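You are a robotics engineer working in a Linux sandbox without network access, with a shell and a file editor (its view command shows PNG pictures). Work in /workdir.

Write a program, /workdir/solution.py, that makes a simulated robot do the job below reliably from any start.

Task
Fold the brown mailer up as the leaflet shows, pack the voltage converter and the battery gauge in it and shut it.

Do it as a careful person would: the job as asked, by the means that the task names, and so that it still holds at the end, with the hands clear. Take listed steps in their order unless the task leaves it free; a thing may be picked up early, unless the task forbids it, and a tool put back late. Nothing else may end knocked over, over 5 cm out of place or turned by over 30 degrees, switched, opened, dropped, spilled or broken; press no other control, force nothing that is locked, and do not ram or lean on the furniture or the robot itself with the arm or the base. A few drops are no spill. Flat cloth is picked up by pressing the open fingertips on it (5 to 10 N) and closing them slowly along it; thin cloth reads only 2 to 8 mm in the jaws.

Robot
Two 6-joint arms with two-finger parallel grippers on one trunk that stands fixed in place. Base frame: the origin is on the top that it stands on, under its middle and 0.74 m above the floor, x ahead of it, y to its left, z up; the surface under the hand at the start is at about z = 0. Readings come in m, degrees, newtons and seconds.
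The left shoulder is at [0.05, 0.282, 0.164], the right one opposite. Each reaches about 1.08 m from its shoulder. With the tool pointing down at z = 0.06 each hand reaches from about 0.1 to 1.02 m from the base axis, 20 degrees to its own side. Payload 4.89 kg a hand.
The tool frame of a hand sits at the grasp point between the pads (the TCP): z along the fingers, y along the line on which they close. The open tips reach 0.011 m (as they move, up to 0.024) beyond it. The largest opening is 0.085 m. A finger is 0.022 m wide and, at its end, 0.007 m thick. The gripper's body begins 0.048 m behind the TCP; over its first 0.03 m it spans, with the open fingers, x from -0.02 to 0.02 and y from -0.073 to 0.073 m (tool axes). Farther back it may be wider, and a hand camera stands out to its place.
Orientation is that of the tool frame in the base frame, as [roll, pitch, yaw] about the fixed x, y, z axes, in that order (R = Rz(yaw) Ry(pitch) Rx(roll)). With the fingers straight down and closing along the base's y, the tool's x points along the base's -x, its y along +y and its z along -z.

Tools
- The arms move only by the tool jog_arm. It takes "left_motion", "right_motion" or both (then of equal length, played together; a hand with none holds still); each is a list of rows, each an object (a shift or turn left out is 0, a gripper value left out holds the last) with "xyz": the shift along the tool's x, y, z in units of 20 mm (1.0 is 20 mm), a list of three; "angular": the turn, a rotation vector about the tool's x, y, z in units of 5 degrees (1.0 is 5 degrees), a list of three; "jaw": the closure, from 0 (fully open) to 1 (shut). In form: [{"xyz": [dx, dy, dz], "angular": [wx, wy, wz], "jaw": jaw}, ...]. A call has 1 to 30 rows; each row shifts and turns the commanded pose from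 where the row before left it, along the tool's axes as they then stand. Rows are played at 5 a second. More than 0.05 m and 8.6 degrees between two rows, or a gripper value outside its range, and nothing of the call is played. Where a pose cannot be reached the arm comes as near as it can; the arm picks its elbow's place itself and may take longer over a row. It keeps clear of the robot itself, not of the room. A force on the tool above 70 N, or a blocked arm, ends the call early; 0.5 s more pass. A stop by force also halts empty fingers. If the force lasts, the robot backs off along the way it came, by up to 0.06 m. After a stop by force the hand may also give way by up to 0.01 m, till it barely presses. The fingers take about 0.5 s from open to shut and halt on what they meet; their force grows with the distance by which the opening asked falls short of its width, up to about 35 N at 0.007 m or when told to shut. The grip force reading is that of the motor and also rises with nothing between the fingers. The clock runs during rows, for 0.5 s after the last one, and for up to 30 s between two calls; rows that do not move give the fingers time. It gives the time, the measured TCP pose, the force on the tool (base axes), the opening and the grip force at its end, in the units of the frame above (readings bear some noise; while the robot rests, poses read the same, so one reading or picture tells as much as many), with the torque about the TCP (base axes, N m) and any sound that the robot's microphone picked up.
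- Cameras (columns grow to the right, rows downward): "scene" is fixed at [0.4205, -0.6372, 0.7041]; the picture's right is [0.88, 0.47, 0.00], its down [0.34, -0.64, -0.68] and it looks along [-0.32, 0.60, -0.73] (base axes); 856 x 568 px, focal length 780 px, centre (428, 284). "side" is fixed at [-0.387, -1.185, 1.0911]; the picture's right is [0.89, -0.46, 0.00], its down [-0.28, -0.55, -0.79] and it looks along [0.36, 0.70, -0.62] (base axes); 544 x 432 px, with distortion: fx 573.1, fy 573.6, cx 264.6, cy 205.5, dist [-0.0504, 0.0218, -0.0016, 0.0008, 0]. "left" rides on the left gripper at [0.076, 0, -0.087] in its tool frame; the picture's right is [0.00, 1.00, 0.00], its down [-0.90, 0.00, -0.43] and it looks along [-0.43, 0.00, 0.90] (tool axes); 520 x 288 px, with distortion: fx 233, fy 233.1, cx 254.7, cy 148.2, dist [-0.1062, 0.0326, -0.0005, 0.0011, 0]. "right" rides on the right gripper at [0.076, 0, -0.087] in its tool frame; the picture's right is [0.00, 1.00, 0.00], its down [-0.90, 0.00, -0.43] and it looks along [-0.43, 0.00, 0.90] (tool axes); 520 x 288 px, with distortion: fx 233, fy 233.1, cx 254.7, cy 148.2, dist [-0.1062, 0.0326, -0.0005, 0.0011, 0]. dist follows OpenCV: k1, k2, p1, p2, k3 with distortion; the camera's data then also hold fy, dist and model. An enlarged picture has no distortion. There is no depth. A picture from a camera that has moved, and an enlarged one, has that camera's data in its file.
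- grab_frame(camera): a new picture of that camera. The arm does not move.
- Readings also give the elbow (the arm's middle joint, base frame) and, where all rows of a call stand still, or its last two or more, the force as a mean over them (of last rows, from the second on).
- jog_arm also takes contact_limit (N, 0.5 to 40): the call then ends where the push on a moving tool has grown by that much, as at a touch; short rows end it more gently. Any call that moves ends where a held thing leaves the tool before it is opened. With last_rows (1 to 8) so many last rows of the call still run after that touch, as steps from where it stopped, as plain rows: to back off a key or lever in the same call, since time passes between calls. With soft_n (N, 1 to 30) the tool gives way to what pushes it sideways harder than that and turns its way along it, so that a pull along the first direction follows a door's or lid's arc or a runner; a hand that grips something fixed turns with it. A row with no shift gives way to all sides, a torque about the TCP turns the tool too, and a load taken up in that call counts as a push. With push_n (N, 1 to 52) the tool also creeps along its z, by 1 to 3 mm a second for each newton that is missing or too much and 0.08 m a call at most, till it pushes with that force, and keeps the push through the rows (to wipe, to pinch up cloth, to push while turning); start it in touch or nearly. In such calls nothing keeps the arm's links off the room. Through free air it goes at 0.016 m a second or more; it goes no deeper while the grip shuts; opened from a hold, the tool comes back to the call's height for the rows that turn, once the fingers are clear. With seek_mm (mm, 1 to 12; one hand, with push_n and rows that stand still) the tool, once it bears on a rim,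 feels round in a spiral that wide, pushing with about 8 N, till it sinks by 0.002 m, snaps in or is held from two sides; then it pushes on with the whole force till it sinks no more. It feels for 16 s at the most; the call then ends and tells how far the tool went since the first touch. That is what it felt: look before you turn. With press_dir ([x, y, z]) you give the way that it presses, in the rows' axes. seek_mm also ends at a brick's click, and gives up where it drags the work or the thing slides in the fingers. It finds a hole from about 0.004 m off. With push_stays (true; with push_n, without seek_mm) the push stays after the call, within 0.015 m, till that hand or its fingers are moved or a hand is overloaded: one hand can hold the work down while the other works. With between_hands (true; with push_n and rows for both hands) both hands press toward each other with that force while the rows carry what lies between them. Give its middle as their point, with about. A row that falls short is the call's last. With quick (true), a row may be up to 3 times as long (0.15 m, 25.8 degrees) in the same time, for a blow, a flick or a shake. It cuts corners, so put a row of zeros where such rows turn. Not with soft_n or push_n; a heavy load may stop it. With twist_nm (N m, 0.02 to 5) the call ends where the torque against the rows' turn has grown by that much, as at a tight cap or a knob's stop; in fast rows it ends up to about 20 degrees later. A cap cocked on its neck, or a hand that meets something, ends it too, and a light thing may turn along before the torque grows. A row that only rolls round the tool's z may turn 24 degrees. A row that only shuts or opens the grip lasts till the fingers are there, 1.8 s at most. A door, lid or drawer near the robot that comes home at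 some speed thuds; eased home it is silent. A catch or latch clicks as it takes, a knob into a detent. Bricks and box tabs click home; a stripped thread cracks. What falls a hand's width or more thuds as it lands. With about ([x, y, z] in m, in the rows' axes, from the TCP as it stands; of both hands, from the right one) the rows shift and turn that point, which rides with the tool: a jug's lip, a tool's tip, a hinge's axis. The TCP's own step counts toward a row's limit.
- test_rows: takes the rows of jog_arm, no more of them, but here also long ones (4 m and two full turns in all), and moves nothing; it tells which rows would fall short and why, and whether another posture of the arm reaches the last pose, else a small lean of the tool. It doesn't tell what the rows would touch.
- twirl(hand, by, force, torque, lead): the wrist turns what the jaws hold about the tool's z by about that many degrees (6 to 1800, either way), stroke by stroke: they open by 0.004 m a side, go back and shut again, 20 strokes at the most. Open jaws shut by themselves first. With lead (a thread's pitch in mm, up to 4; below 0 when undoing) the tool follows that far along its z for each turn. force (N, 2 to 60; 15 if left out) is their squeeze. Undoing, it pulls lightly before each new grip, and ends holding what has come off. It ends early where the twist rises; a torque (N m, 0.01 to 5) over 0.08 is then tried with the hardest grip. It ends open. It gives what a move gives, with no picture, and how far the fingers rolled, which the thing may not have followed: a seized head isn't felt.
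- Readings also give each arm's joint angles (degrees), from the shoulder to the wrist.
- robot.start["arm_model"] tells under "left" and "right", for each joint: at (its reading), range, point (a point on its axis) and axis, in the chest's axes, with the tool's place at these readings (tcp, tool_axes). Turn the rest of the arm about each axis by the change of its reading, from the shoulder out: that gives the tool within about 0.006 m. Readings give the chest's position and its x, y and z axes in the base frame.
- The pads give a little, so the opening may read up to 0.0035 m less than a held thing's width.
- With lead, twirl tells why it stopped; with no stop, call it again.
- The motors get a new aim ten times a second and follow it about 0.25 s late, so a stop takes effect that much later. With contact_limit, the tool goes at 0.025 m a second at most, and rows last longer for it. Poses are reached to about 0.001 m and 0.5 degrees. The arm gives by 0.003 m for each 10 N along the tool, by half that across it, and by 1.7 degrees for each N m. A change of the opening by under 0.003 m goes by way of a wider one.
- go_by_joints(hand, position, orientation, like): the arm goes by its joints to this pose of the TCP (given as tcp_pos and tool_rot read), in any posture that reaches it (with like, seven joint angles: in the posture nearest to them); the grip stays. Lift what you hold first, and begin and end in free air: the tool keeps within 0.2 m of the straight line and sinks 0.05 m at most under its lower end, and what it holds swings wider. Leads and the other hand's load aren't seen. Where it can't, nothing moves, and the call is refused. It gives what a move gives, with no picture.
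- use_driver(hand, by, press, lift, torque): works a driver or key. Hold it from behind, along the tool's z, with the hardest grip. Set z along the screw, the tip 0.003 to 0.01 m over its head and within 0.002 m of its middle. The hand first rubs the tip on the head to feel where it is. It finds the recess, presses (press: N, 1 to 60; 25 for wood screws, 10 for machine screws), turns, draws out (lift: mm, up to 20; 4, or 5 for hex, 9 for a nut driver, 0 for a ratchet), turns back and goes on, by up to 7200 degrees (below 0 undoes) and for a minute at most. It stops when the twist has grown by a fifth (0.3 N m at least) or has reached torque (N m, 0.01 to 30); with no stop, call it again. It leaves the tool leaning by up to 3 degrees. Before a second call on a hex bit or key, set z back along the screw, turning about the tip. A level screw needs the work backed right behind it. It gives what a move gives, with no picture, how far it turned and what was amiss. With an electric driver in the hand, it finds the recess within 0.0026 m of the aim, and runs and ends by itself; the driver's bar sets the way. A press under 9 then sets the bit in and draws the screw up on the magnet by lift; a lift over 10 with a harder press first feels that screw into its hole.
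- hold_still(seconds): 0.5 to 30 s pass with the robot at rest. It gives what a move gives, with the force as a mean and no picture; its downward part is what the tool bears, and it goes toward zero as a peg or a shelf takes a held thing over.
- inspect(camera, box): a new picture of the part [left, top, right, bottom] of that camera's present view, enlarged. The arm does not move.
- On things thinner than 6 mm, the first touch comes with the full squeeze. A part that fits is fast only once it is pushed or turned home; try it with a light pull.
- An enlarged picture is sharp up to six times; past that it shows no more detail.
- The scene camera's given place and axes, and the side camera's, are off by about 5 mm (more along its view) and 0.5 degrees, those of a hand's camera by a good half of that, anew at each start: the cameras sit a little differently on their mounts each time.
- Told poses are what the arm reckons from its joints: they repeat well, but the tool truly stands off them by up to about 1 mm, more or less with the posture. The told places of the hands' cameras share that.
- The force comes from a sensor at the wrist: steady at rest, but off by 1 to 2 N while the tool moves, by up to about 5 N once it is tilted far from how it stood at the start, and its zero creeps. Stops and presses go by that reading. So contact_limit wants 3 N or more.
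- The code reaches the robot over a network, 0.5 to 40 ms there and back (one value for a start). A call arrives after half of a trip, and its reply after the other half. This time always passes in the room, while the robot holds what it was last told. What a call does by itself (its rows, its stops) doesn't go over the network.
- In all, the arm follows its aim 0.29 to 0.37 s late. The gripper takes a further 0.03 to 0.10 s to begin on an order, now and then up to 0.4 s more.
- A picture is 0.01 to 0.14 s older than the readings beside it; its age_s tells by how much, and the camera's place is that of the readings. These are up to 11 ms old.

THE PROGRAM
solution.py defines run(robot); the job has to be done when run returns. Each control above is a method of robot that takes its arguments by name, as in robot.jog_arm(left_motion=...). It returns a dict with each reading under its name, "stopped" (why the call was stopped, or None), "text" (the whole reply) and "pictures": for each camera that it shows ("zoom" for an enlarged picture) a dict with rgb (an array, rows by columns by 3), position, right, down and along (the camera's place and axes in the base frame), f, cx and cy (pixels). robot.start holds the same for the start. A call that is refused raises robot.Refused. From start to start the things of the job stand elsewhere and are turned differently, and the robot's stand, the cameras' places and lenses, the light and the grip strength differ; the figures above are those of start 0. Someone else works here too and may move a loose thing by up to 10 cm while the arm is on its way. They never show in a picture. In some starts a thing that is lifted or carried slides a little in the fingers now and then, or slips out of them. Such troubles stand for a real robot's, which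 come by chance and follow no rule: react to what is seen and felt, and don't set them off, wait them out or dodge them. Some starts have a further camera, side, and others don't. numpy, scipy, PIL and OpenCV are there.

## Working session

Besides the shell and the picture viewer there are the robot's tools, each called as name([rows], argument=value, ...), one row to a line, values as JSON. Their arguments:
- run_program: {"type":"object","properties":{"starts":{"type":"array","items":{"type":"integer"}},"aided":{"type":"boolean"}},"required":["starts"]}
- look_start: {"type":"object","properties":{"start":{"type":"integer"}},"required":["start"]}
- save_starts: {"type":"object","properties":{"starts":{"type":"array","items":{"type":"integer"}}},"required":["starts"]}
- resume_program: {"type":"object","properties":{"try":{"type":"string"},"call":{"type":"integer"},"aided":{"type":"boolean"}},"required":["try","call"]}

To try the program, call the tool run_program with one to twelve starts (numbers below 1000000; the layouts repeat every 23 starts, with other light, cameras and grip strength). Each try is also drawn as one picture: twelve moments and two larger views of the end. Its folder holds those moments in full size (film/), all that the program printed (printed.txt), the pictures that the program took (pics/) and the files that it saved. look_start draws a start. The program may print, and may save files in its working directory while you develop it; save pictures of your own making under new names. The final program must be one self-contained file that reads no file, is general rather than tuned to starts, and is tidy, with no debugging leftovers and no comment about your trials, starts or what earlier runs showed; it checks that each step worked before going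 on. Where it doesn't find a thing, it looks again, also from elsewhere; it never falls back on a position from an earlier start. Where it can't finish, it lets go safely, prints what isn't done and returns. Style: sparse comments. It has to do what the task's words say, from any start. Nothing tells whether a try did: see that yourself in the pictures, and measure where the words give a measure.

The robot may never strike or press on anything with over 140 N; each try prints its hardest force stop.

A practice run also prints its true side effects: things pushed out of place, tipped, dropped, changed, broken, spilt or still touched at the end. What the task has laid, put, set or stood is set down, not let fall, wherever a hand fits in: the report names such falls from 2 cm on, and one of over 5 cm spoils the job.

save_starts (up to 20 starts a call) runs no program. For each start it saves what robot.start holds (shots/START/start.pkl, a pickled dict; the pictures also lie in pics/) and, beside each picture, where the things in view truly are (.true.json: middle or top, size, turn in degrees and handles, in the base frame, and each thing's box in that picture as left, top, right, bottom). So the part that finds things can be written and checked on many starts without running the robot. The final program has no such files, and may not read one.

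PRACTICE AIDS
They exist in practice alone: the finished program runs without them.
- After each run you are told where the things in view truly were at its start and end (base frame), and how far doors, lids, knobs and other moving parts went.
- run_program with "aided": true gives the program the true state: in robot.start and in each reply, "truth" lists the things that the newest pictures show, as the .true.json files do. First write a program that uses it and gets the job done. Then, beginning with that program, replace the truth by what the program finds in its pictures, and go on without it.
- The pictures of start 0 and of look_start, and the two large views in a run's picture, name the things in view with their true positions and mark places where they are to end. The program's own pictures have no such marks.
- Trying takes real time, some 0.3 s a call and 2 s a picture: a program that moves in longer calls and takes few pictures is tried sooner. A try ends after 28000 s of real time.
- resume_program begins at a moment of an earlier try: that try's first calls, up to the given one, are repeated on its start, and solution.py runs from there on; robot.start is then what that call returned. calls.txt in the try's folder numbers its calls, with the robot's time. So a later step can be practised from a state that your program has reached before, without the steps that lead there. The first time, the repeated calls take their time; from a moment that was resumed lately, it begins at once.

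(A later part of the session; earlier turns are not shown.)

```bash
cd /workdir; cat src/35_room.py src/40_strokes.py
```

```text
# ---- finding the other things by colour: wood is warm, the tray blue, all else neutral

SIZES = (0.064, 0.04), (0.058, 0.032)  # of the converter and the gauge
THING_HEIGHT, TRAY_RIM = 0.017, 0.012


def blueness(view, channel=2):
    rgb = cv2.GaussianBlur(view.rgb.astype('f4'), (0, 0), 0.7) + 8
    return np.log(rgb[..., channel] / rgb[..., 0])


def mosaic(views, images, xs, ys, heights, mailer=None):
    """From above: the mean over the views of the least value at these heights; NaN where none sees it."""
    total, count, top = 0, 0, plane(xs, ys, heights[-1])
    for view, image in zip(views, images):
        values, free = zip(*[view.flattened(image.astype('f4'), plane(xs, ys, z)) for z in heights])
        weight = np.all(free, 0) / np.linalg.norm(top - view.place()[0], axis=2) ** 3
        if mailer:
            weight[weight > 0] *= in_sight(view, mailer, top[weight > 0])
        total, count = total + np.min(values, 0) * weight, count + weight
    return np.where(count > 0, total / np.maximum(count, 1e-9), np.nan)


class Block:
    """An upright cuboid; yaw is the direction of its length."""

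    def __init__(self, centre, yaw, length, width):
        self.centre, self.yaw, self.length, self.width = vec(*centre[:2], 0), yaw, length, width
        self.size, (self.along, self.across) = (length, width), turn(Z, yaw)[:, :2].T

    def covers(self, points, margin=0):
        d = points - self.centre
        return (abs(d @ self.along) < self.length / 2 + margin) & (abs(d @ self.across) < self.width / 2 + margin)

    def balls(self, radius, z, step=0.01, hollow=False):
        a, b = [np.linspace(radius - size / 2, size / 2 - radius, int(size / step) + 1) for size in (self.length, self.width)]
        cells = [(i, j) for i in a for j in b if not hollow or i in a[[0, -1]] or j in b[[0, -1]]]
        return np.array([(*(self.centre + i * self.along + j * self.across + z * Z), radius) for i, j in cells])


def blocks_in(mask, xs, ys):
    """The rectangles round the patches of a mask, each with the share that the patch fills."""
    step = xs[1] - xs[0]
    for contour in cv2.findContours(mask.astype(np.uint8), cv2.RETR_EXTERNAL, cv2.CHAIN_APPROX_NONE)[0]:
        (i, j), (a, b), angle = cv2.minAreaRect(contour[..., ::-1].copy())
        if a * b > 0:
            block = Block((xs[0] + i * step, ys[0] + j * step), angle + 90 * (b > a), (max(a, b) + 0.5) * step, (min(a, b) + 0.5) * step)
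            yield block, cv2.contourArea(contour) / (a * b)


def disc(size):
    return cv2.getStructuringElement(cv2.MORPH_ELLIPSE, (size, size))


class Bench:
    """The table's extent, the leaflet and the tray, from views that cover them."""

    def __init__(self, views):
        xs, ys = np.arange(-0.35, 0.7, 0.004), np.arange(-0.44, 0.44, 0.004)
        near = plane(np.arange(0.03, 0.28, 0.01), np.arange(-0.3, 0.3, 0.01), 0)
        self.wood = {}
        for name in {view.name for view in views}:
            seen = [view.at(blueness(view), near) for view in views if view.name == name]
            self.wood[name] = np.percentile(np.concatenate([tint[free] for tint, free in seen]), 40)
        wood = mosaic(views, [self.tint(view) < 0.25 for view in views], xs, ys, [0])
        rows = ndimage.label(((wood > 0.5).sum(1) > 0.2 * np.isfinite(wood).sum(1)) | np.isnan(wood).all(1))[0]
        self.depth = xs[rows == rows[np.searchsorted(xs, 0.15)]][[0, -1]]
        paper = mosaic(views, [(abs(self.tint(view) - 0.5) < 0.25) - 0.5 for view in views], xs, ys, [0])
        paper[(xs < self.depth[0] + 0.03) | (xs > self.depth[1] - 0.03)] = 0
        self.leaflet = self.find_leaflet(np.nan_to_num(paper), xs, ys)
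        self.tray = self.find_tray(views)

    def tint(self, view):
        return blueness(view) - self.wood[view.name]

    def neutral(self, view):
        """How much each pixel looks like the things' grey and black, or like the gauge's green and red."""
        tint, green = self.tint(view), blueness(view, 1) - 0.4 * blueness(view)
        odd = abs(green - np.median(green)) - 0.13
        return np.clip(np.minimum(np.maximum(tint - 0.2, odd), 0.85 - tint) * 7 + 0.5, 0, 1)

    def holds(self, points, margin):
        return bool(np.all((points[..., 0] > self.depth[0] + margin) & (points[..., 0] < self.depth[1] - margin)))

    @staticmethod
    def find_leaflet(paper, xs, ys):
        """The middle of the leaflet's foot and the direction in which it leans back."""
        cells, found = plane(*[np.arange(-66, 67) * (xs[1] - xs[0])] * 2, 0), []
        for yaw in np.arange(0, 360, 2.0):
            back, along = np.moveaxis(cells @ turn(Z, yaw)[:, :2], -1, 0)
            sign = np.where((back > 0) & (abs(along) < 0.21), 1, -1) * (abs(back) < 0.02) * (abs(along) < 0.25)
            score = cv2.filter2D(paper, -1, sign.astype(float), borderType=cv2.BORDER_CONSTANT)
            away = plane(xs, ys, 0) - 0.15 * X
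            score[away @ turn(Z, yaw)[:, 0] < np.maximum(0.15, 0.75 * np.linalg.norm(away, axis=2))] = 0
            i, j = np.unravel_index(score.argmax(), score.shape)
            found.append((score[i, j], xs[i], ys[j], yaw))
        return max(found)[1:]

    def find_tray(self, views):
        xs, ys = np.arange(-0.2, 0.5, 0.002), np.arange(-0.44, 0.44, 0.002)
        blue = mosaic(views, [self.tint(view) > 0.95 for view in views], xs, ys, [TRAY_RIM - 0.002]) > 0.5
        blue[(xs < self.depth[0]) | (xs > self.depth[1])] = False
        blue = cv2.morphologyEx(cv2.morphologyEx(blue.astype(np.uint8), cv2.MORPH_OPEN, disc(3)), cv2.MORPH_CLOSE, disc(25))
        trays = [block for block, _ in blocks_in(blue, xs, ys) if block.width > 0.06]
        return max(trays, key=lambda block: block.width * block.length, default=None)

    def thing_votes(self, views, mailer, xs, ys):
        """From above: 1 where something neutral lies, 0 where not, and little where that cannot be told."""
        votes = np.nan_to_num(mosaic(views, [self.neutral(view) for view in views], xs, ys, [0.004, THING_HEIGHT], mailer), nan=0.25)
        barred = (plane(xs, ys, 0)[..., :2] - self.leaflet[:2]) @ turn(Z, self.leaflet[2])[:2, 0] > -0.01
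        barred[(xs < self.depth[0] + 0.005) | (xs > self.depth[1] - 0.005)] = True
        for x, y, _, radius in (POST[0], *ARM_FEET):
            barred |= np.hypot(xs[:, None] - x, ys - y) < radius + 0.004
        return np.where(barred, 0.25, votes).astype('f4')

    def find_things(self, views, mailer, sizes, centre=(0.15, 0), reach=(0.3, 0.42), step=0.002):
        """For each size the likeliest block within reach of a point, with how well it stands out (up to 1)."""
        xs, ys = [np.arange(c - r, c + r, step) for c, r in zip(centre, reach)]
        votes, yaws = self.thing_votes(views, mailer, xs, ys), np.arange(0, 180, 3)
        cells, maps = plane(*[step * np.arange(-int(0.05 / step), int(0.05 / step) + 1)] * 2, 0), {}
        for size in sizes:
            scores = []
            for yaw in yaws:
                beyond = (abs(cells @ turn(Z, yaw)[:, :2]) - vec(*size) / 2).max(2)
                inside = np.clip(0.5 - beyond / step, 0, 1)
                ring = np.clip(0.5 - (beyond - 0.009) / step, 0, 1) - inside
                scores.append(cv2.filter2D(votes, -1, inside / inside.sum() - ring / ring.sum(), borderType=cv2.BORDER_REPLICATE))
            maps[size] = np.max(scores, 0), yaws[np.argmax(scores, 0)]
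        choices = []
        for order in itertools.permutations(sizes):
            found, taken = [], np.zeros(votes.shape, bool)
            for size in order:
                i, j = np.unravel_index(np.where(taken, -1, maps[size][0]).argmax(), votes.shape)
                found.append((maps[size][0][i, j], Block((xs[i], ys[j]), maps[size][1][i, j], *size)))
                taken |= found[-1][1].covers(plane(xs, ys, 0), 0.014)
            choices.append(found)
        return max(choices, key=lambda found: sum(score for score, _ in found))

    def leaflet_balls(self):
        x, y, yaw = self.leaflet
        face = [(0.013 + 0.141 * t, a, 0.265 * t - 0.007) for a in np.linspace(-0.2, 0.2, 25) for t in np.linspace(0.04, 0.98, 19)]
        return np.column_stack([np.array(face) @ turn(Z, yaw).T + vec(x, y, 0), np.full(len(face), 0.017)])


# ---- strokes of the hands

def tip_corner(R, jaw, direction):
    """The point of the fingertips' ends that lies farthest along a direction (tool frame)."""
    d = np.tanh(30 * (direction @ R))
    return vec(0.011 * d[0], (0.0425 * (1 - jaw) + 0.007) * d[1], reach_of(jaw))


def tip_at(point, R, direction, jaw=1.0):
    return pose_at(point, R, tip_corner(R, jaw, direction), jaw)


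def carried(pose, source, target):
    """Where a hand that holds the mailer is once the mailer has gone from source to target."""
    return target.at(*source.local(pose[0])), target.R @ source.R.T @ pose[1], pose[2]


def swung(pose, pivot, axis, degrees):
    R = turn(axis, degrees)
    return pivot + R @ (pose[0] - pivot), R @ pose[1], pose[2]


def push_arc(hinge, out, x, radii, angles, leans):
    """A fingertip behind a panel, driving it round its crease while the hand leans outward."""
    path = []
    for radius, a, lean in np.broadcast(radii, angles, leans):
        along, normal = cos(a) * out + sin(a) * Z, cos(a) * Z - sin(a) * out
        path.append(tip_at(hinge + radius * along - CARD / 2 * normal, upright(x, lean, out), normal if a > 90 else -out))
    return path


def press_paths(spots, away, height=0.03):
    """Ways to come down on a spot with the shut fingers, the wrist leaning away."""
    return [[tip_at(spot + z * Z, upright(turn(Z, roll) @ away, lean, turn(Z, way) @ away), -Z) for z in (height, 0.007, 0)]
            for lean in (12, 27) for way in (0, 45, -45, 90, -90) for spot in spots for roll in (0, 90, 180, 270)]


def top_paths(mailer, end, u, v, leans, slants):
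    """Ways to come down on the top of a rolled wall."""
    out = end * mailer.u
    return [[pose_at(mailer.at(end * u, v, z), turn(mailer.u, slant) @ upright(x, lean, out), vec(0, 0, reach_of(1))) for z in (0.095, 0.072, 0.065)]
            for lean in leans for slant in slants for x in (-mailer.v, mailer.v, out)]


def front_grips(mailer, end, leans):
    """Ways to pinch the front wall toward one end: above it and on it."""
    (R, shift), angle = mailer.frames()['front'], mailer.folds['front'] - mailer.folds['floor']
    along, spot = -R[:, 1], R @ vec(0.035 * end, -HINGE_V - 0.024, CARD / 2) + shift
    return [[pose_at(spot + back * along, turn(mailer.u, 90 - angle) @ upright(x * mailer.u, lean, end * mailer.u), vec(0, 0, 0.024), jaw)
             for back, jaw in ((0.055, jaw_for(0.03)), (0, jaw_for(0.03)), (0, 1.0))] for lean in leans for x in (end, -end)]


def sliding_grips(mailer):
    """Ways to take hold of the mailer to slide it: by its front wall, or while that is flat by pressing on its floor."""
    if mailer.folds['front'] > 45:
        return [grip for lean in (0, 15, 28) for end in (1, -1) for grip in front_grips(mailer, end, [lean])]
    return [path for away in (X, -X) for path in press_paths([mailer.at(0, 0, CARD)], away)]


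def pry_paths(mailer, u):
    """Beside the flat front wall's edge, and up with it."""
    out = -mailer.v
    return [push_arc(mailer.at(u, -HINGE_V, CARD / 2), out, x, (0.0675, 0.06, 0.06), (6, 0, 50), 0) for x in (out, -out)]


def front_paths(mailer, us):
    """Under the raised front wall and over to the inside."""
    out, angles = -mailer.v, np.linspace(max(10, mailer.folds['front'] - 10), 138, 22)
    for u, x, lean in itertools.product(us, (-out, out), (30, 18)):
        hinge = mailer.at(u, -HINGE_V, CARD / 2)
        arc = push_arc(hinge, out, x, 0.05, angles, np.interp(angles, (0, 90, 138), (20, lean, 6)))
        yield [shifted(arc[0], 0.02 * out)] + arc


def back_paths(mailer, end):
    """Under the raised tuck flap, over to the front, then down the back wall to overbend its crease and off again."""
    out, first = mailer.v, max(4, mailer.folds['back'] - 6)
    for lean, u, x in itertools.product((28, 20, 12), (0.035, 0), (out, -out)):
        hinge, angles = mailer.at(u * end, HINGE_V, CARD / 2), np.linspace(first, 136, 28)
        radii = np.interp(angles, (first, first + 36), (0.2115 - 0.0235 * np.tan(np.radians(lean)), 0.198))
        arc = push_arc(hinge, out, x, radii, angles, np.interp(angles, (first, 35, 70, 120), (lean, lean, 30, 0)))
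        arc += push_arc(hinge, out, x, np.linspace(0.198, 0.048, 8), np.linspace(136, 126, 8), 10)
        angles = np.r_[130:163:4, 158:93:-8]
        arc += push_arc(hinge, out, x, 0.048, angles, np.interp(angles, (94, 126, 150), (30, 10, 0)))
        yield [shifted(arc[0], 0.02 * out + 0.004 * Z)] + arc + [shifted(arc[-1], 0.025 * out + 0.01 * Z)]


def finger_against(point, R, normal, toward, jaw):
    """A fingertip's side just touching a face; of open jaws, the finger that lies toward a direction."""
    y, thick = (0, 0.007) if jaw == 1 else (np.sign(toward @ R[:, 1]) * (0.0425 * (1 - jaw) + 0.0035), 0.0035)
    depth = abs(normal @ R[:, 0]) * 0.011 + abs(normal @ R[:, 1]) * thick
    return pose_at(point - depth * normal, R, vec(0, y, reach_of(jaw)), jaw)


# jaw, turn of the hand at the start and the end, lean outward and to the front at the start and the end, height
SWEEPS = {'front ear': [(1, (90, 90), (14, 0), (8, 14), 0.03), (1, (270, 270), (14, 10), (5, 28), 0.03), (1, (0, 90), (14, 0), (8, 14), 0.03)],
          'back ear': [(1, (0, 90), (42, 0), (15, 30), 0.022), (1, (270, 270), (42, 0), (10, 32), 0.022),
                       (0, (90, 90), (23, 0), (10, 28), 0.038), (0, (270, 270), (23, 0), (10, 35), 0.038)],
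          'wing': [(jaw, (roll, roll), (lean, 0), (8, 28), 0.108) for jaw, lean in ((0, 12), (1, 20)) for roll in (90, 270)]}


def sweep_paths(mailer, panel, last_angle):
    """Ways for a fingertip to sweep an ear or a wing round, from behind its wall to the inside, and to let it go."""
    name, end = panel
    side, out = -1 if name == 'front ear' else 1, end * mailer.u
    first_angle = min(0, mailer.folds[panel]) - 20
    angles = np.linspace(first_angle, last_angle, int((last_angle - first_angle) / 10) + 1)
    frames = [mailer.folded({panel: a}).frames()[panel] for a in angles]
    for jaw, rolls, first, last, height in SWEEPS[name]:
        path = []
        for t, (R, shift) in zip(np.interp(angles, (40, 135), (0, 1)), frames):
            roll, lean, slant = vec(rolls[0], *first) * (1 - t) + vec(rolls[1], *last) * t
            axes = turn(mailer.u, slant) @ upright(cos(roll) * out - sin(roll) * mailer.v, lean, out)
            point = R @ vec(end * (PANELS[panel][1] + 0.04 - 0.003 * t), side * (HINGE_V + height), 0) + shift
            path.append(finger_against(point, axes, R[:, 2], -out, jaw))
        yield [shifted(path[0], 0.008 * (out + side * mailer.v))] + path + path[-2:-10:-1] + [shifted(path[-9], 0.015 * out + 0.01 * Z)]


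def roll_paths(mailer, end):
    for x, v, slant in ((-1, -0.008, 8), (-1, -0.01, 14), (-1, -0.005, 22), (1, -0.003, 29)):
        yield roll_path(mailer, end, x * mailer.v, v, slant)


def roll_path(mailer, end, x, v, slant):
    """The inner finger raises an end panel and drives it over the ears while the outer one backs it."""
    out = end * mailer.u
    keys = [(0.238, 0.012, 25, None)]
    keys += [(HINGE_U + 0.107 * cos(a) + 0.007, 0.0015 + 0.107 * sin(a), np.interp(a, (40, 85), (25, 15)), None) for a in range(10, 86, 5)]
    for a in range(0, 91, 10):
        u = 0.0845 - 0.046 * sin(a) + 0.0115 * cos(a)
        keys.append((u, 0.0605 + 0.046 * cos(a) + 0.0015 * sin(a), 15, max(u, np.interp(a, (70, 90), (0.098, 0.094)))))
    if mailer.folds['top', end] + mailer.folds['inner', end] > 55:
        # A panel that has sprung back from a roll is taken between the open fingers.
        keys = [(0.097, 0.139, 35, 0.166), (0.063, 0.089, 35, 0.132), (0.022, 0.092, 35, 0.091), (0.032, 0.074, 24, 0.091)]
    keys += [(0.042, 0.054, 13, 0.091), (0.045, 0.045, 10, 0.0905), (0.047, 0.036, 6, 0.0905), (0.052, 0.03, 3, 0.0905),
             (0.06, 0.027, 0, 0.09), (0.067, 0.028, 0, 0.09), (0.074, 0.032, 0, 0.0897), (0.079, 0.034, 0, 0.0897)]
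    path = []
    for u, z, lean, outer in keys:
        R = turn(mailer.u, slant) @ upright(x, lean, out)
        opening = 0 if outer is None else (outer - u) / cos(lean)
        jaw = jaw_for(opening)
        path.append(pose_at(mailer.at(end * u, v, z), R, vec(0, -np.sign(R[:, 1] @ out) * opening / 2, reach_of(jaw)), jaw))
    return path


def flap_paths(mailer, end, back, angles):
    """Pinches the flap from above, which draws the back wall to an angle, and turns the flap about its crease."""
    R, shift = mailer.folded({'back': back}).frames()['flap']
    along, hinge = R[:, 1], R @ vec(0.035 * end, 0.21, CARD / 2) + shift
    slant = np.degrees(np.arctan2(-along @ mailer.v, along[2]))
    for lean, x in itertools.product((10, 25, 0), (end, -end)):
        axes = turn(mailer.u, slant) @ upright(x * mailer.u, lean, end * mailer.u)
        above, on = [pose_at(hinge + r * along, axes, vec(0, 0, reach_of(1)), jaw_for(0.076)) for r in (0.065, 0.02)]
        yield [above, on] + [swung((*on[:2], 1), hinge, mailer.u, a) for a in angles]


def shut_paths(mailer, end):
    for u, x in itertools.product((0.01, 0.025, 0.04), (end, -end)):
        yield shut_path(mailer, end * u, x * mailer.u)


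def shut_path(mailer, u, x):
    """The front finger folds the flap, the rear one drives the lid; together they tuck the flap in."""
    def face(name, v, lid, flap):
        wall = np.interp(flap, (rest - 20, rest + 20), (min(mailer.folds['back'], 89) - 3, 91))
        R, shift = mailer.folded({'back': wall, 'lid': lid, 'flap': flap}).frames()[name]
        return R @ vec(u, v, 0) + shift, -R[:, 2]

    first, rest, path = mailer.folds['lid'], mailer.folds['flap'], []
    keys = [(first, flap, 0.042, -25) for flap in np.linspace(rest - 20, 95, 10)]
    keys += [(lid, np.interp(lid, (0, 35), (95, 118)), np.interp(lid, (0, 60, 74), (0.042, 0.034, 0.02)), np.interp(lid, (0, 74), (-25, 30)))
             for lid in np.linspace(first, 74, 11)[1:]]
    for lid, flap, reach, slant in keys:
        R = turn(mailer.u, slant) @ upright(x)
        back = np.sign(R[:, 1] @ mailer.v) * R[:, 1]
        (point, normal), (hinge, rear) = face('flap', 0.21 + reach, lid, flap), face('lid', 0.11, lid, flap)
        point = point + 0.007 * back * (normal @ back > 0)
        opening = np.clip((hinge - point) @ rear / (back @ rear), 0.045 if flap < 90 else 0.02, 0.07)
        path.append(pose_at(point + opening / 2 * back, R, vec(0, 0, reach_of(jaw_for(opening))), jaw_for(opening)))
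    reach = (point + opening * back - hinge) @ np.cross(rear, mailer.u) * -1
    for t in np.linspace(0.125, 1, 8):
        lid, opening = 74 + 12 * t, 0.06
        R = turn(mailer.u, 30 - 22 * t) @ upright(x)
        back = np.sign(R[:, 1] @ mailer.v) * R[:, 1]
        point = face('lid', 0.11 + abs(reach), lid, 90)[0]
        path.append(pose_at(point - opening / 2 * back, R, vec(0, 0, reach_of(jaw_for(opening))), jaw_for(opening)))
    return path


def square_paths(mailer, end):
    """Ways to push the front wall of the shut mailer upright."""
    for lean, x in itertools.product((12, 0, 25), (end * mailer.u, -end * mailer.u, mailer.v, -mailer.v)):
        yield [tip_at(mailer.at(0.025 * end, -HINGE_V - away, 0.042), upright(x, lean, -mailer.v), mailer.v) for away in (0.03, 0.014, -0.004)]


def thing_grips(thing):
    """Ways to grip a block across its width: above it and on it."""
    for spare, lean, side, x in itertools.product((0.024, 0.012), (12, 22, 30, 40), (1, -1), (1, -1)):
        R, jaw = upright(x * thing.along, lean, side * thing.along), jaw_for(thing.width + spare)
        on = pose_at(thing.centre + (0.0065 + 0.011 * sin(lean)) * Z, R, vec(0, 0, reach_of(jaw_for(thing.width))), jaw)
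        yield [shifted(on, 0.06 * Z), on]


def set_down(grip, thing, spot, height):
    """The poses that lower a gripped block from a height to a spot."""
    R = turn(Z, spot.yaw - thing.yaw)
    down = spot.centre + R @ (grip[0] - thing.centre), R @ grip[1], jaw_for(thing.width + 0.004)
    return [shifted(down, height * Z), down]


def slots(mailer, thing, ends):
    """Where a block may lie across the mailer toward these ends."""
    return [Block(mailer.at(end * (0.048 - 0.6 * thing.width), 0.004, 0), mailer.yaw + yaw, thing.length, thing.width)
            for end in ends for yaw in (90, -90)]
```

```bash
cd /workdir; cat src/10_geometry.py src/20_rig.py
```

```text
"""Folds the roll-end mailer, packs the converter and the gauge in it and shuts it."""
import contextlib
import heapq
import itertools
import re

import cv2
import numpy as np
from scipy import ndimage
from scipy.optimize import least_squares
from scipy.spatial import cKDTree
from scipy.spatial.distance import cdist
from scipy.spatial.transform import Rotation

SIDE = {'left': 1, 'right': -1}
OTHER = {'left': 'right', 'right': 'left'}


class Trouble(Exception):
    pass


class Cramped(Trouble):
    pass


def vec(*values):
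    return np.array(values, float)


X, Y, Z = np.eye(3)


def unit(v):
    return v / np.linalg.norm(v)


def turn(axis, degrees):
    return cv2.Rodrigues(unit(axis) * np.radians(degrees))[0]


def cos(degrees):
    return np.cos(np.radians(degrees))


def sin(degrees):
    return np.sin(np.radians(degrees))


def wrap(degrees, period=360):
    return (degrees + period / 2) % period - period / 2


def rotvec(R):
    return Rotation.from_matrix(R).as_rotvec()


def upright(x, lean=0, toward=X):
    """Tool axes: fingers down, camera toward x, then the wrist leaned toward a direction."""
    x = unit(vec(x[0], x[1], 0))
    return turn(np.cross(Z, toward), lean) @ np.column_stack([x, np.cross(x, Z), -Z])


def reach_of(jaw):
    """How far the fingertips stand beyond the TCP."""
    return 0.011 + 0.0132 * (1 - (1 - jaw) ** 2)


def jaw_for(opening):
    return float(np.clip(1 - opening / 0.085, 0, 1))


def pose_at(point, R, local, jaw=1.0):
    """The pose (position, axes, jaw) that brings a point of the tool to a place."""
    return point - R @ local, R, jaw


def between(a, b, step=0.04, swing=8.0, extra_roll=0):
    """Poses that lead from a to b; the roll about the tool's z may go the long way round."""
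    axis = np.cross(a[1][:, 2], b[1][:, 2])
    tilt = np.degrees(np.arctan2(np.linalg.norm(axis), a[1][:, 2] @ b[1][:, 2]))
    axis = axis if tilt > 1e-6 else Z
    rest = (turn(axis, tilt) @ a[1]).T @ b[1]
    roll = np.degrees(np.arctan2(rest[1, 0], rest[0, 0]))
    roll -= np.sign(roll) * extra_roll
    n = int(max(1, np.ceil(np.linalg.norm(b[0] - a[0]) / step), np.ceil(np.hypot(tilt, roll) / swing)))
    return [(a[0] + (b[0] - a[0]) * t, turn(axis, tilt * t) @ a[1] @ turn(Z, roll * t), a[2] + (b[2] - a[2]) * t)
            for t in np.arange(1, n + 1) / n]


def through(poses, **limits):
    return [p for a, b in zip(poses, poses[1:]) for p in between(a, b, **limits)]


def shifted(pose, shift):
    return pose[0] + shift, pose[1], pose[2]


# ---- the robot as balls (x, y, z, radius)

def chain(a, b, radius, n):
    points = a[..., None, :] + (b - a)[..., None, :] * np.linspace(0, 1, n)[:, None]
    return np.concatenate([points, np.full((*points.shape[:-1], 1), radius)], -1)


POST = np.vstack([chain(vec(0, 0, 0.008), vec(0, 0, 0.035), 0.046, 3), chain(vec(-0.06, 0, 0.09), vec(0.035, 0, 0.09), 0.034, 5),
                  chain(vec(0, 0, 0.1), vec(-0.12, 0, 0.8), 0.023, 28)])
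ARM_FEET = np.vstack([chain(vec(0.06, y, 0), vec(0.06, y, 0.2), radius, n)[:k] for y in (0.42, -0.42) for radius, n, k in ((0.088, 2, 1), (0.068, 6, 6))])
NOTHING = np.zeros((0, 4))
PADS = 6  # so many of a hand's first balls are its pads
ELBOW_ROOM = 0.27, 0.64, 0.61  # how far the arms may swing out behind, beside and ahead of the stand
AMPLE = 0.03


def hand_shape(jaw):
    w, tip = 0.0425 * (1 - jaw), reach_of(jaw)
    finger = [(0.005, w + 0.003, tip - 0.007, 0.006), (-0.005, w + 0.003, tip - 0.007, 0.006), (0, w + 0.004, tip - 0.019, 0.011),
              (0, w + 0.008, tip - 0.034, 0.013), (0, 0.016 + 0.85 * w, tip - 0.05, 0.015), (0, 0.03 + 0.6 * w, -0.042, 0.017),
              (0, 0.045 + 0.24 * w, -0.062, 0.019), (0, 0.02, -0.068, 0.022), (0, 0.025, -0.09, 0.022)]
    balls = [(x, s * y, z, r) for x, y, z, r in finger for s in (1, -1)]
    balls += [(-0.038, 0, -0.096, 0.02), (-0.038, 0, -0.112, 0.02), (0.082, 0, -0.098, 0.026), (0.05, 0, -0.115, 0.014)]
    return balls + [(0, 0, z, 0.04) for z in (-0.125, -0.15, -0.18, -0.21, -0.242, -0.265)]


HAND_SHAPES = np.array([hand_shape(jaw) for jaw in np.linspace(0, 1, 101)])


def hand_balls(path, shape=None):
    p, R, jaw = map(np.array, zip(*path))
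    balls = HAND_SHAPES[np.rint(jaw * 100).astype(int)] if shape is None else np.tile(shape, (len(p), 1, 1))
    balls[..., :3] = p[:, None] + balls[..., :3] @ R.transpose(0, 2, 1)
    return balls


def arm_balls(hand, path):
    """For each pose the balls of the arm's upper and lower part; and how far the path stays from the arm's limits."""
    p, R, _ = map(np.array, zip(*path))
    s = SIDE[hand]
    shoulder, wrist = np.tile(vec(0.06, 0.42 * s, 0.164), (len(p), 1)), p - 0.242 * R[..., 2]
    dx, dy, _ = (wrist - shoulder).T
    out = np.hypot(dx, dy)
    pan = np.arctan2(dy, dx) + s * np.arcsin(0.134 / np.maximum(out, 0.135))
    ahead, inward = np.stack([np.cos(pan), np.sin(pan), 0 * pan], 1), s * np.stack([np.sin(pan), -np.cos(pan), 0 * pan], 1)
    link = s * np.cross(inward, R[..., 2])
    bent = np.linalg.norm(link, axis=1)
    link /= bent[:, None] + 1e-9
    bend = wrist - 0.1 * link
    x, z = ((bend - shoulder) * ahead).sum(1), (bend - shoulder)[:, 2]
    span = np.hypot(x, z)
    last = np.unwrap(np.arctan2(-s * (R[..., 1] * link).sum(1), -(R[..., 0] * link).sum(1)))
    lift = np.arctan2(x, z) - np.arccos(np.clip((span ** 2 + 0.425 ** 2 - 0.392 ** 2) / (2 * 0.425 * span), -1, 1))
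    elbow = shoulder + 0.425 * (np.sin(lift)[:, None] * ahead + np.cos(lift)[:, None] * Z)
    upper = [chain(shoulder - 0.08 * Z, shoulder + 0.02 * Z, 0.065, 3), chain(shoulder + 0.06 * inward, shoulder + 0.158 * inward, 0.06, 3),
             chain(shoulder + 0.138 * inward, elbow + 0.138 * inward, 0.052, 9), chain(elbow + 0.15 * inward, elbow + 0.02 * inward, 0.057, 4)]
    forearm = elbow + 0.007 * inward, bend - 0.127 * inward
    lower = [chain(forearm[0], 1.055 * forearm[1] - 0.055 * forearm[0], 0.046, 11), chain(bend - 0.147 * inward, bend, 0.042, 5),
             chain(bend - 0.02 * link, wrist, 0.042, 4)]
    slack = np.min([out - 0.17, bent - 0.4, span - 0.17, 0.795 - span, 0.15 * (np.radians(171) - abs(last))])
    return np.hstack(upper), np.hstack(lower), slack


def all_balls(hand, path):
    return np.hstack([hand_balls(path), *arm_balls(hand, path)[:2]]).reshape(-1, 4)


def bulk(hand, path):
    """The arm as the robot reckons it when it keeps its arms apart: stouter, and with open fingers."""
    upper, lower, _ = arm_balls(hand, path)
    parts = hand_balls(path), hand_balls([(p, R, 0) for p, R, _ in path])[:, :16], lower[:, 11:], lower[:, :11], upper
    return np.hstack([part + vec(0, 0, 0, more) for part, more in zip(parts, (0.002, -0.005, 0.004, 0.01, 0.032))]).reshape(-1, 4)


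def gap(a, b):
    """The least distance between two sets of balls, up to AMPLE."""
    a = a.reshape(-1, 4)
    for _ in range(3):
        if not len(b):
            return AMPLE
        low, high = (b[:, :3] - b[:, 3:]).min(0) - AMPLE, (b[:, :3] + b[:, 3:]).max(0) + AMPLE
        a, b = b, a[np.all((a[:, :3] + a[:, 3:] > low) & (a[:, :3] - a[:, 3:] < high), 1)]
    return (cdist(a[:, :3], b[:, :3]) - a[:, 3:] - b[:, 3]).min(initial=AMPLE)


def clearance(hand, path, hard, bodies=NOTHING, load=None, enough=-1.0):
    """The least room along a path; bodies are the other arm's, load is what the hand holds."""
    upper, lower, least = arm_balls(hand, path)
    if least < enough:
        return least
    own = hand_balls(path)
    apart = np.linalg.norm(own[:, PADS:, None, :3] - upper[:, None, :, :3], axis=3) - own[:, PADS:, None, 3] - upper[:, None, :, 3]
    x, y, z, radius = np.hstack([own[:, PADS:], lower, upper]).T
    least = min(least, apart.min(), (z - radius).min() + 0.01, *(limit - (way + radius).max() for limit, way in zip(ELBOW_ROOM, (-x, abs(y), x))))
    if load is not None:
        own = np.hstack([own, hand_balls(path, load)])
    for part, others in itertools.product((own, lower, upper), (POST, hard)):
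        if least >= enough:
            least = min(least, gap(part, others))
    if least >= enough and len(bodies):
        least = min(least, gap(bulk(hand, path), bodies), gap(own, bodies))
    return least


def sampled(path, count=12):
    return path[::max(1, len(path) // count)] + path[-1:]


# ---- the mailer: u along its length, v toward the lid, from the middle of its floor

CARD = 0.003
HINGE_V, HINGE_U, EAR_U = 0.0515, 0.088, 0.085


def mirrored(half):
    return half + [(-u, v) for u, v in half[::-1]]


def make_panels():
    """name: (parent, distance of the hinge from the middle, outward direction, outline in the flat blank)."""
    notch = [(0.011 * cos(a), -0.111 + 0.011 * sin(a)) for a in (0, 30, 60)]
    corner = [(0.0524 + 0.02 * cos(a), 0.243 + 0.02 * sin(a)) for a in (0, 30, 60, 90)]
    panels = {'floor': (None, HINGE_V, Y, mirrored([(0.088, -0.0515), (0.088, 0.0515)])),
              'front': ('floor', HINGE_V, -Y, mirrored(notch[::-1] + [(0.085, -0.111), (0.085, -0.0515)])),
              'back': ('floor', HINGE_V, Y, mirrored([(0.085, 0.0515), (0.085, 0.11)])),
              'lid': ('back', 0.11, Y, mirrored([(0.0778, 0.11), (0.0778, 0.21)])),
              'flap': ('lid', 0.21, Y, mirrored([(0.0724, 0.21)] + corner))}
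    ear = [(0.085, 0.0545), (0.1327, 0.0545), (0.1327, 0.0935), (0.1074, 0.107), (0.085, 0.109)]
    wing = [(0.0778, 0.113), (0.0837, 0.114), (0.096, 0.12), (0.1117, 0.1335), (0.1268, 0.154), (0.1268, 0.1864), (0.0778, 0.204)]
    inner = [(0.154, 0.0486), (0.2117, 0.0455), (0.2117, 0.009), (0.2144, 0.009)]
    for s in (1, -1):
        ends = {'outer': ('floor', HINGE_U, [(0.088, -0.0529), (0.147, -0.0529), (0.147, 0.0529), (0.088, 0.0529)]),
                'top': (('outer', s), 0.147, [(0.147, -0.0529), (0.154, -0.0486), (0.154, 0.0486), (0.147, 0.0529)]),
                'inner': (('top', s), 0.154, [(u, -v) for u, v in inner] + inner[::-1]),
                'front ear': ('front', EAR_U, [(u, -v) for u, v in ear[::-1]]),
                'back ear': ('back', EAR_U, ear), 'wing': ('lid', 0.077, wing)}
        for name, (parent, hinge, outline) in ends.items():
            panels[name, s] = (parent, hinge, s * X, [(s * u, v) for u, v in outline[::s]])
    return {name: (*rest, np.array([(u, v, CARD / 2) for u, v in outline])) for name, (*rest, outline) in panels.items()}


PANELS = make_panels()


def spread(outline, step):
    """Points on and within an outline."""
    rim = [a + (b - a) * t for a, b in zip(outline, np.roll(outline, -1, 0))
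           for t in np.arange(0, 1, step / max(step, np.linalg.norm(b - a)))]
    low, high = outline.min(0), outline.max(0)
    grid = [vec(u, v, low[2]) for u in np.arange(low[0] + step, high[0], step) for v in np.arange(low[1] + step, high[1], step)]
    return np.array(rim + [p for p in grid if cv2.pointPolygonTest(outline[:, :2].astype('f4'), (p[0], p[1]), False) > 0])


PANEL_POINTS = {name: spread(panel[3], 0.012) for name, panel in PANELS.items()}


class Mailer:
    """Where the mailer lies and how far each crease is folded (degrees); the floor's is minus the back's while it rests on its lid."""

    def __init__(self, x, y, yaw, folds=None):
        self.centre, self.yaw, self.R = vec(x, y, 0), yaw, turn(Z, yaw)
        self.folds = {**dict.fromkeys(PANELS, 0), **(folds or {})}
        self.u, self.v = self.R[:, 0], self.R[:, 1]

    def at(self, u, v, z):
        return self.centre + self.R @ vec(u, v, z)

    def local(self, point):
        return (point - self.centre) @ self.R

    def moved(self, x, y, yaw):
        return Mailer(x, y, yaw, self.folds)

    def near(self, other, distance, degrees):
        return np.linalg.norm(self.centre - other.centre) < distance and abs(wrap(self.yaw - other.yaw)) < degrees

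    def folded(self, folds):
        return Mailer(*self.centre[:2], self.yaw, {**self.folds, **folds})

    def frames(self):
        """For each panel, the turn and shift that take it from the flat blank to its place."""
        frames = {None: (self.R, self.centre)}
        for name, (parent, hinge, out, _) in PANELS.items():
            R, t = frames[parent]
            fold, pivot = turn(np.cross(out, Z), self.folds[name]), hinge * out + CARD / 2 * Z
            frames[name] = R @ fold, t + R @ (pivot - fold @ pivot)
        return frames

    def balls(self, without=()):
        frames = self.frames()
        points = np.vstack([p @ frames[n][0].T + frames[n][1] for n, p in PANEL_POINTS.items() if n not in without])
        return np.column_stack([points, np.full(len(points), CARD / 2)])


# ---- the arms

def around_shoulder(hand, path, bulge):
    """Bends a straight path into an arc about the arm's first axis."""
    axis = vec(0.06, 0.42 * SIDE[hand], 0)
    t = np.linspace(0, 1, len(path))
    (x0, y0, _), (x1, y1, _) = path[0][0] - axis, path[-1][0] - axis
    radius = np.interp(t, (0, 1), np.hypot((x0, x1), (y0, y1))) + bulge * np.sin(np.pi * t)
    angle = np.interp(t, (0, 1), np.arctan2((y0, y1), (x0, x1)))
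    return [(axis + vec(r * np.cos(a), r * np.sin(a), p[2]), R, jaw) for r, a, (p, R, jaw) in zip(radius, angle, path)]


class Rig:
    """Keeps the commanded poses and turns paths of poses into rows."""

    def __init__(self, robot):
        self.robot, self.reading, self.clicks = robot, robot.start, 0
        self.aim = {h: (*self.measured(h), jaw_for(robot.start[h + '_opening'])) for h in SIDE}

    def measured(self, hand):
        return vec(*self.reading[hand + '_tcp_pos']), Rotation.from_euler('xyz', self.reading[hand + '_tool_rot'], True).as_matrix()

    def force(self, hand):
        return vec(*self.reading[hand + '_force'])

    def opening(self, hand):
        return self.reading[hand + '_opening']

    def rows(self, hand, path):
        rows, (p, R, _) = [], self.aim[hand]
        for q, S, jaw in path:
            rows.append({'xyz': (R.T @ (q - p) / 0.02).tolist(), 'angular': (np.degrees(rotvec(R.T @ S)) / 5).tolist(),
                         'jaw': float(np.clip(jaw, 0, 1))})
            p, R = q, S
        return rows

    def play(self, paths, carrying=False, **options):
        """Plays a path for one hand or both; False if that was stopped on the way."""
        count = max(map(len, paths.values()))
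        paths = {h: list(path) + [path[-1]] * (count - len(path)) for h, path in paths.items()}
        first = 0
        while first < count:
            part = {h: path[first:first + 30] for h, path in paths.items()}
            self.reading = self.robot.jog_arm(**{h + '_motion': self.rows(h, path) for h, path in part.items()}, **options)
            self.aim.update({h: path[-1] for h, path in part.items()})
            self.clicks += 'click' in self.reading['text']
            stop = self.reading['stopped']
            if not stop and 'out of reach' in self.reading['text']:
                if any(np.linalg.norm(self.measured(h)[0] - self.aim[h][0]) > 0.008 for h in part):
                    raise Cramped('a hand cannot reach its place')
            if not stop:
                first += 30
                continue
            row = re.search(r'row (\d+)', stop)
            done = min(count - 1, first + (int(row[1]) - 1 if row else 0))
            self.aim = {h: (*self.measured(h), paths[h][done][2] if h in paths else self.aim[h][2]) for h in SIDE}
            if carrying or 'left the tool' not in stop:
                return False
            # Card that was only brushed by both pads counts as let go, too.
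            first = done + 1
            rest = {h: through([self.aim[h], path[min(first, count - 1)]], step=0.01) + path[first + 1:] for h, path in paths.items()}
            return self.play(rest, **options)
        return True

    def go(self, hand, *poses, step=0.04, swing=8.0, **options):
        return self.play({hand: through([self.aim[hand], *poses], step=step, swing=swing)}, **options)

    def move(self, hand, *poses, **options):
        if not self.go(hand, *poses, **options):
            raise Trouble(f"the {hand} hand was stopped: {self.reading['stopped']}")

    def grip(self, hand, jaw, rows=2):
        self.play({hand: [(*self.aim[hand][:2], jaw)] * rows})

    def touch(self, hand, shift, force=4.0, step=0.002):
        """Moves till the tool meets something; True if it did."""
        return not self.go(hand, shifted(self.aim[hand], shift), step=step, contact_limit=force)

    def press(self, hand, force):
        """Bears down with this force till the hand is next moved."""
        pose = self.aim[hand]
        self.play({hand: [pose] * 6}, push_n=force, push_stays=True, press_dir=(pose[1].T @ -Z).tolist())
        self.resync(hand)

    def wait(self, seconds):
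        self.reading = self.robot.hold_still(seconds=seconds)

    def bodies(self, hand):
        return bulk(hand, [self.aim[hand]])

    def route(self, hand, goal, hard, load=None, tries=1500):
        """A path to the goal that keeps clear of everything, or None."""
        ends, bodies = (self.aim[hand], goal), self.bodies(OTHER[hand])

        def free(path, need):
            return clearance(hand, path[:1] + through(path, step=0.012, swing=4), hard, bodies, load, need) >= need

        def raised(pose, height, along_tool):
            return shifted(pose, max(0, height - pose[0][2]) * (pose[1][:, 2] / min(-0.7, pose[1][2, 2]) if along_tool else Z))

        rooms = [clearance(hand, [pose], hard, bodies, load) - 0.002 for pose in ends]
        for margin, height in itertools.product((0.02, 0.01), (0, 0.06, 0.11, 0.16, 0.22, 0.3)):
            exits = [[p for p in (raised(pose, height, False), raised(pose, height, True)) if free([pose, p], min(margin, room))][:1]
                     for pose, room in zip(ends, rooms)]
            for a, b, bulge, extra in itertools.product(*exits, (None, 0, -0.05, 0.08), (0, 360)):
                middle = [a] + between(a, b, 0.03, 7, extra)
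                middle = middle if bulge is None else around_shoulder(hand, middle, bulge)
                if free(middle, margin):
                    return through([ends[0]] + middle + [goal])
        # Else two trees of random steps grow from the ends till they meet.
        trees, chance = [[[pose]] for pose in ends], np.random.default_rng(0)
        for n in range(tries):
            branch = trees[n % 2][chance.integers(len(trees[n % 2]))]
            p, R, jaw = branch[-1]
            size = chance.uniform(0.2, 1)
            pose = p + size * chance.normal((0, 0, 0.04), 0.07), turn(Z, size * chance.normal(0, 35)) @ turn(chance.normal(size=3), 14 * size) @ R, jaw
            if pose[1][2, 2] < -0.7 and pose[0][2] > min(p[2], 0.1) and free([branch[-1], pose], 0.01 if len(branch) > 1 else min(0.01, rooms[n % 2])):
                trees[n % 2].append(branch + [pose])
                for other in sorted(trees[1 - n % 2], key=lambda b: np.linalg.norm(b[-1][0] - pose[0]) + 0.1 * np.linalg.norm(b[-1][1] - pose[1]))[:3]:
                    if free([pose, other[-1]], 0.01):
                        return through((branch + [pose] + other[::-1])[::1 - 2 * (n % 2)])
        return None

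    def travel(self, hand, goal, hard, load=None):
        path = self.route(hand, goal, hard, load)
        if path is None:
            raise Cramped(f'the {hand} hand finds no free way')
        if not self.play({hand: path + [goal]}, carrying=load is not None):
            raise Trouble(f"the {hand} hand was stopped on its way: {self.reading['stopped']}")
        self.resync(hand)
        if np.linalg.norm(self.aim[hand][0] - goal[0]) > 0.0015:
            self.move(hand, goal)
            self.resync(hand)

    def resync(self, hand):
        """In free air the hand stands where it is aimed."""
        self.aim[hand] = (*self.measured(hand), self.aim[hand][2])
```

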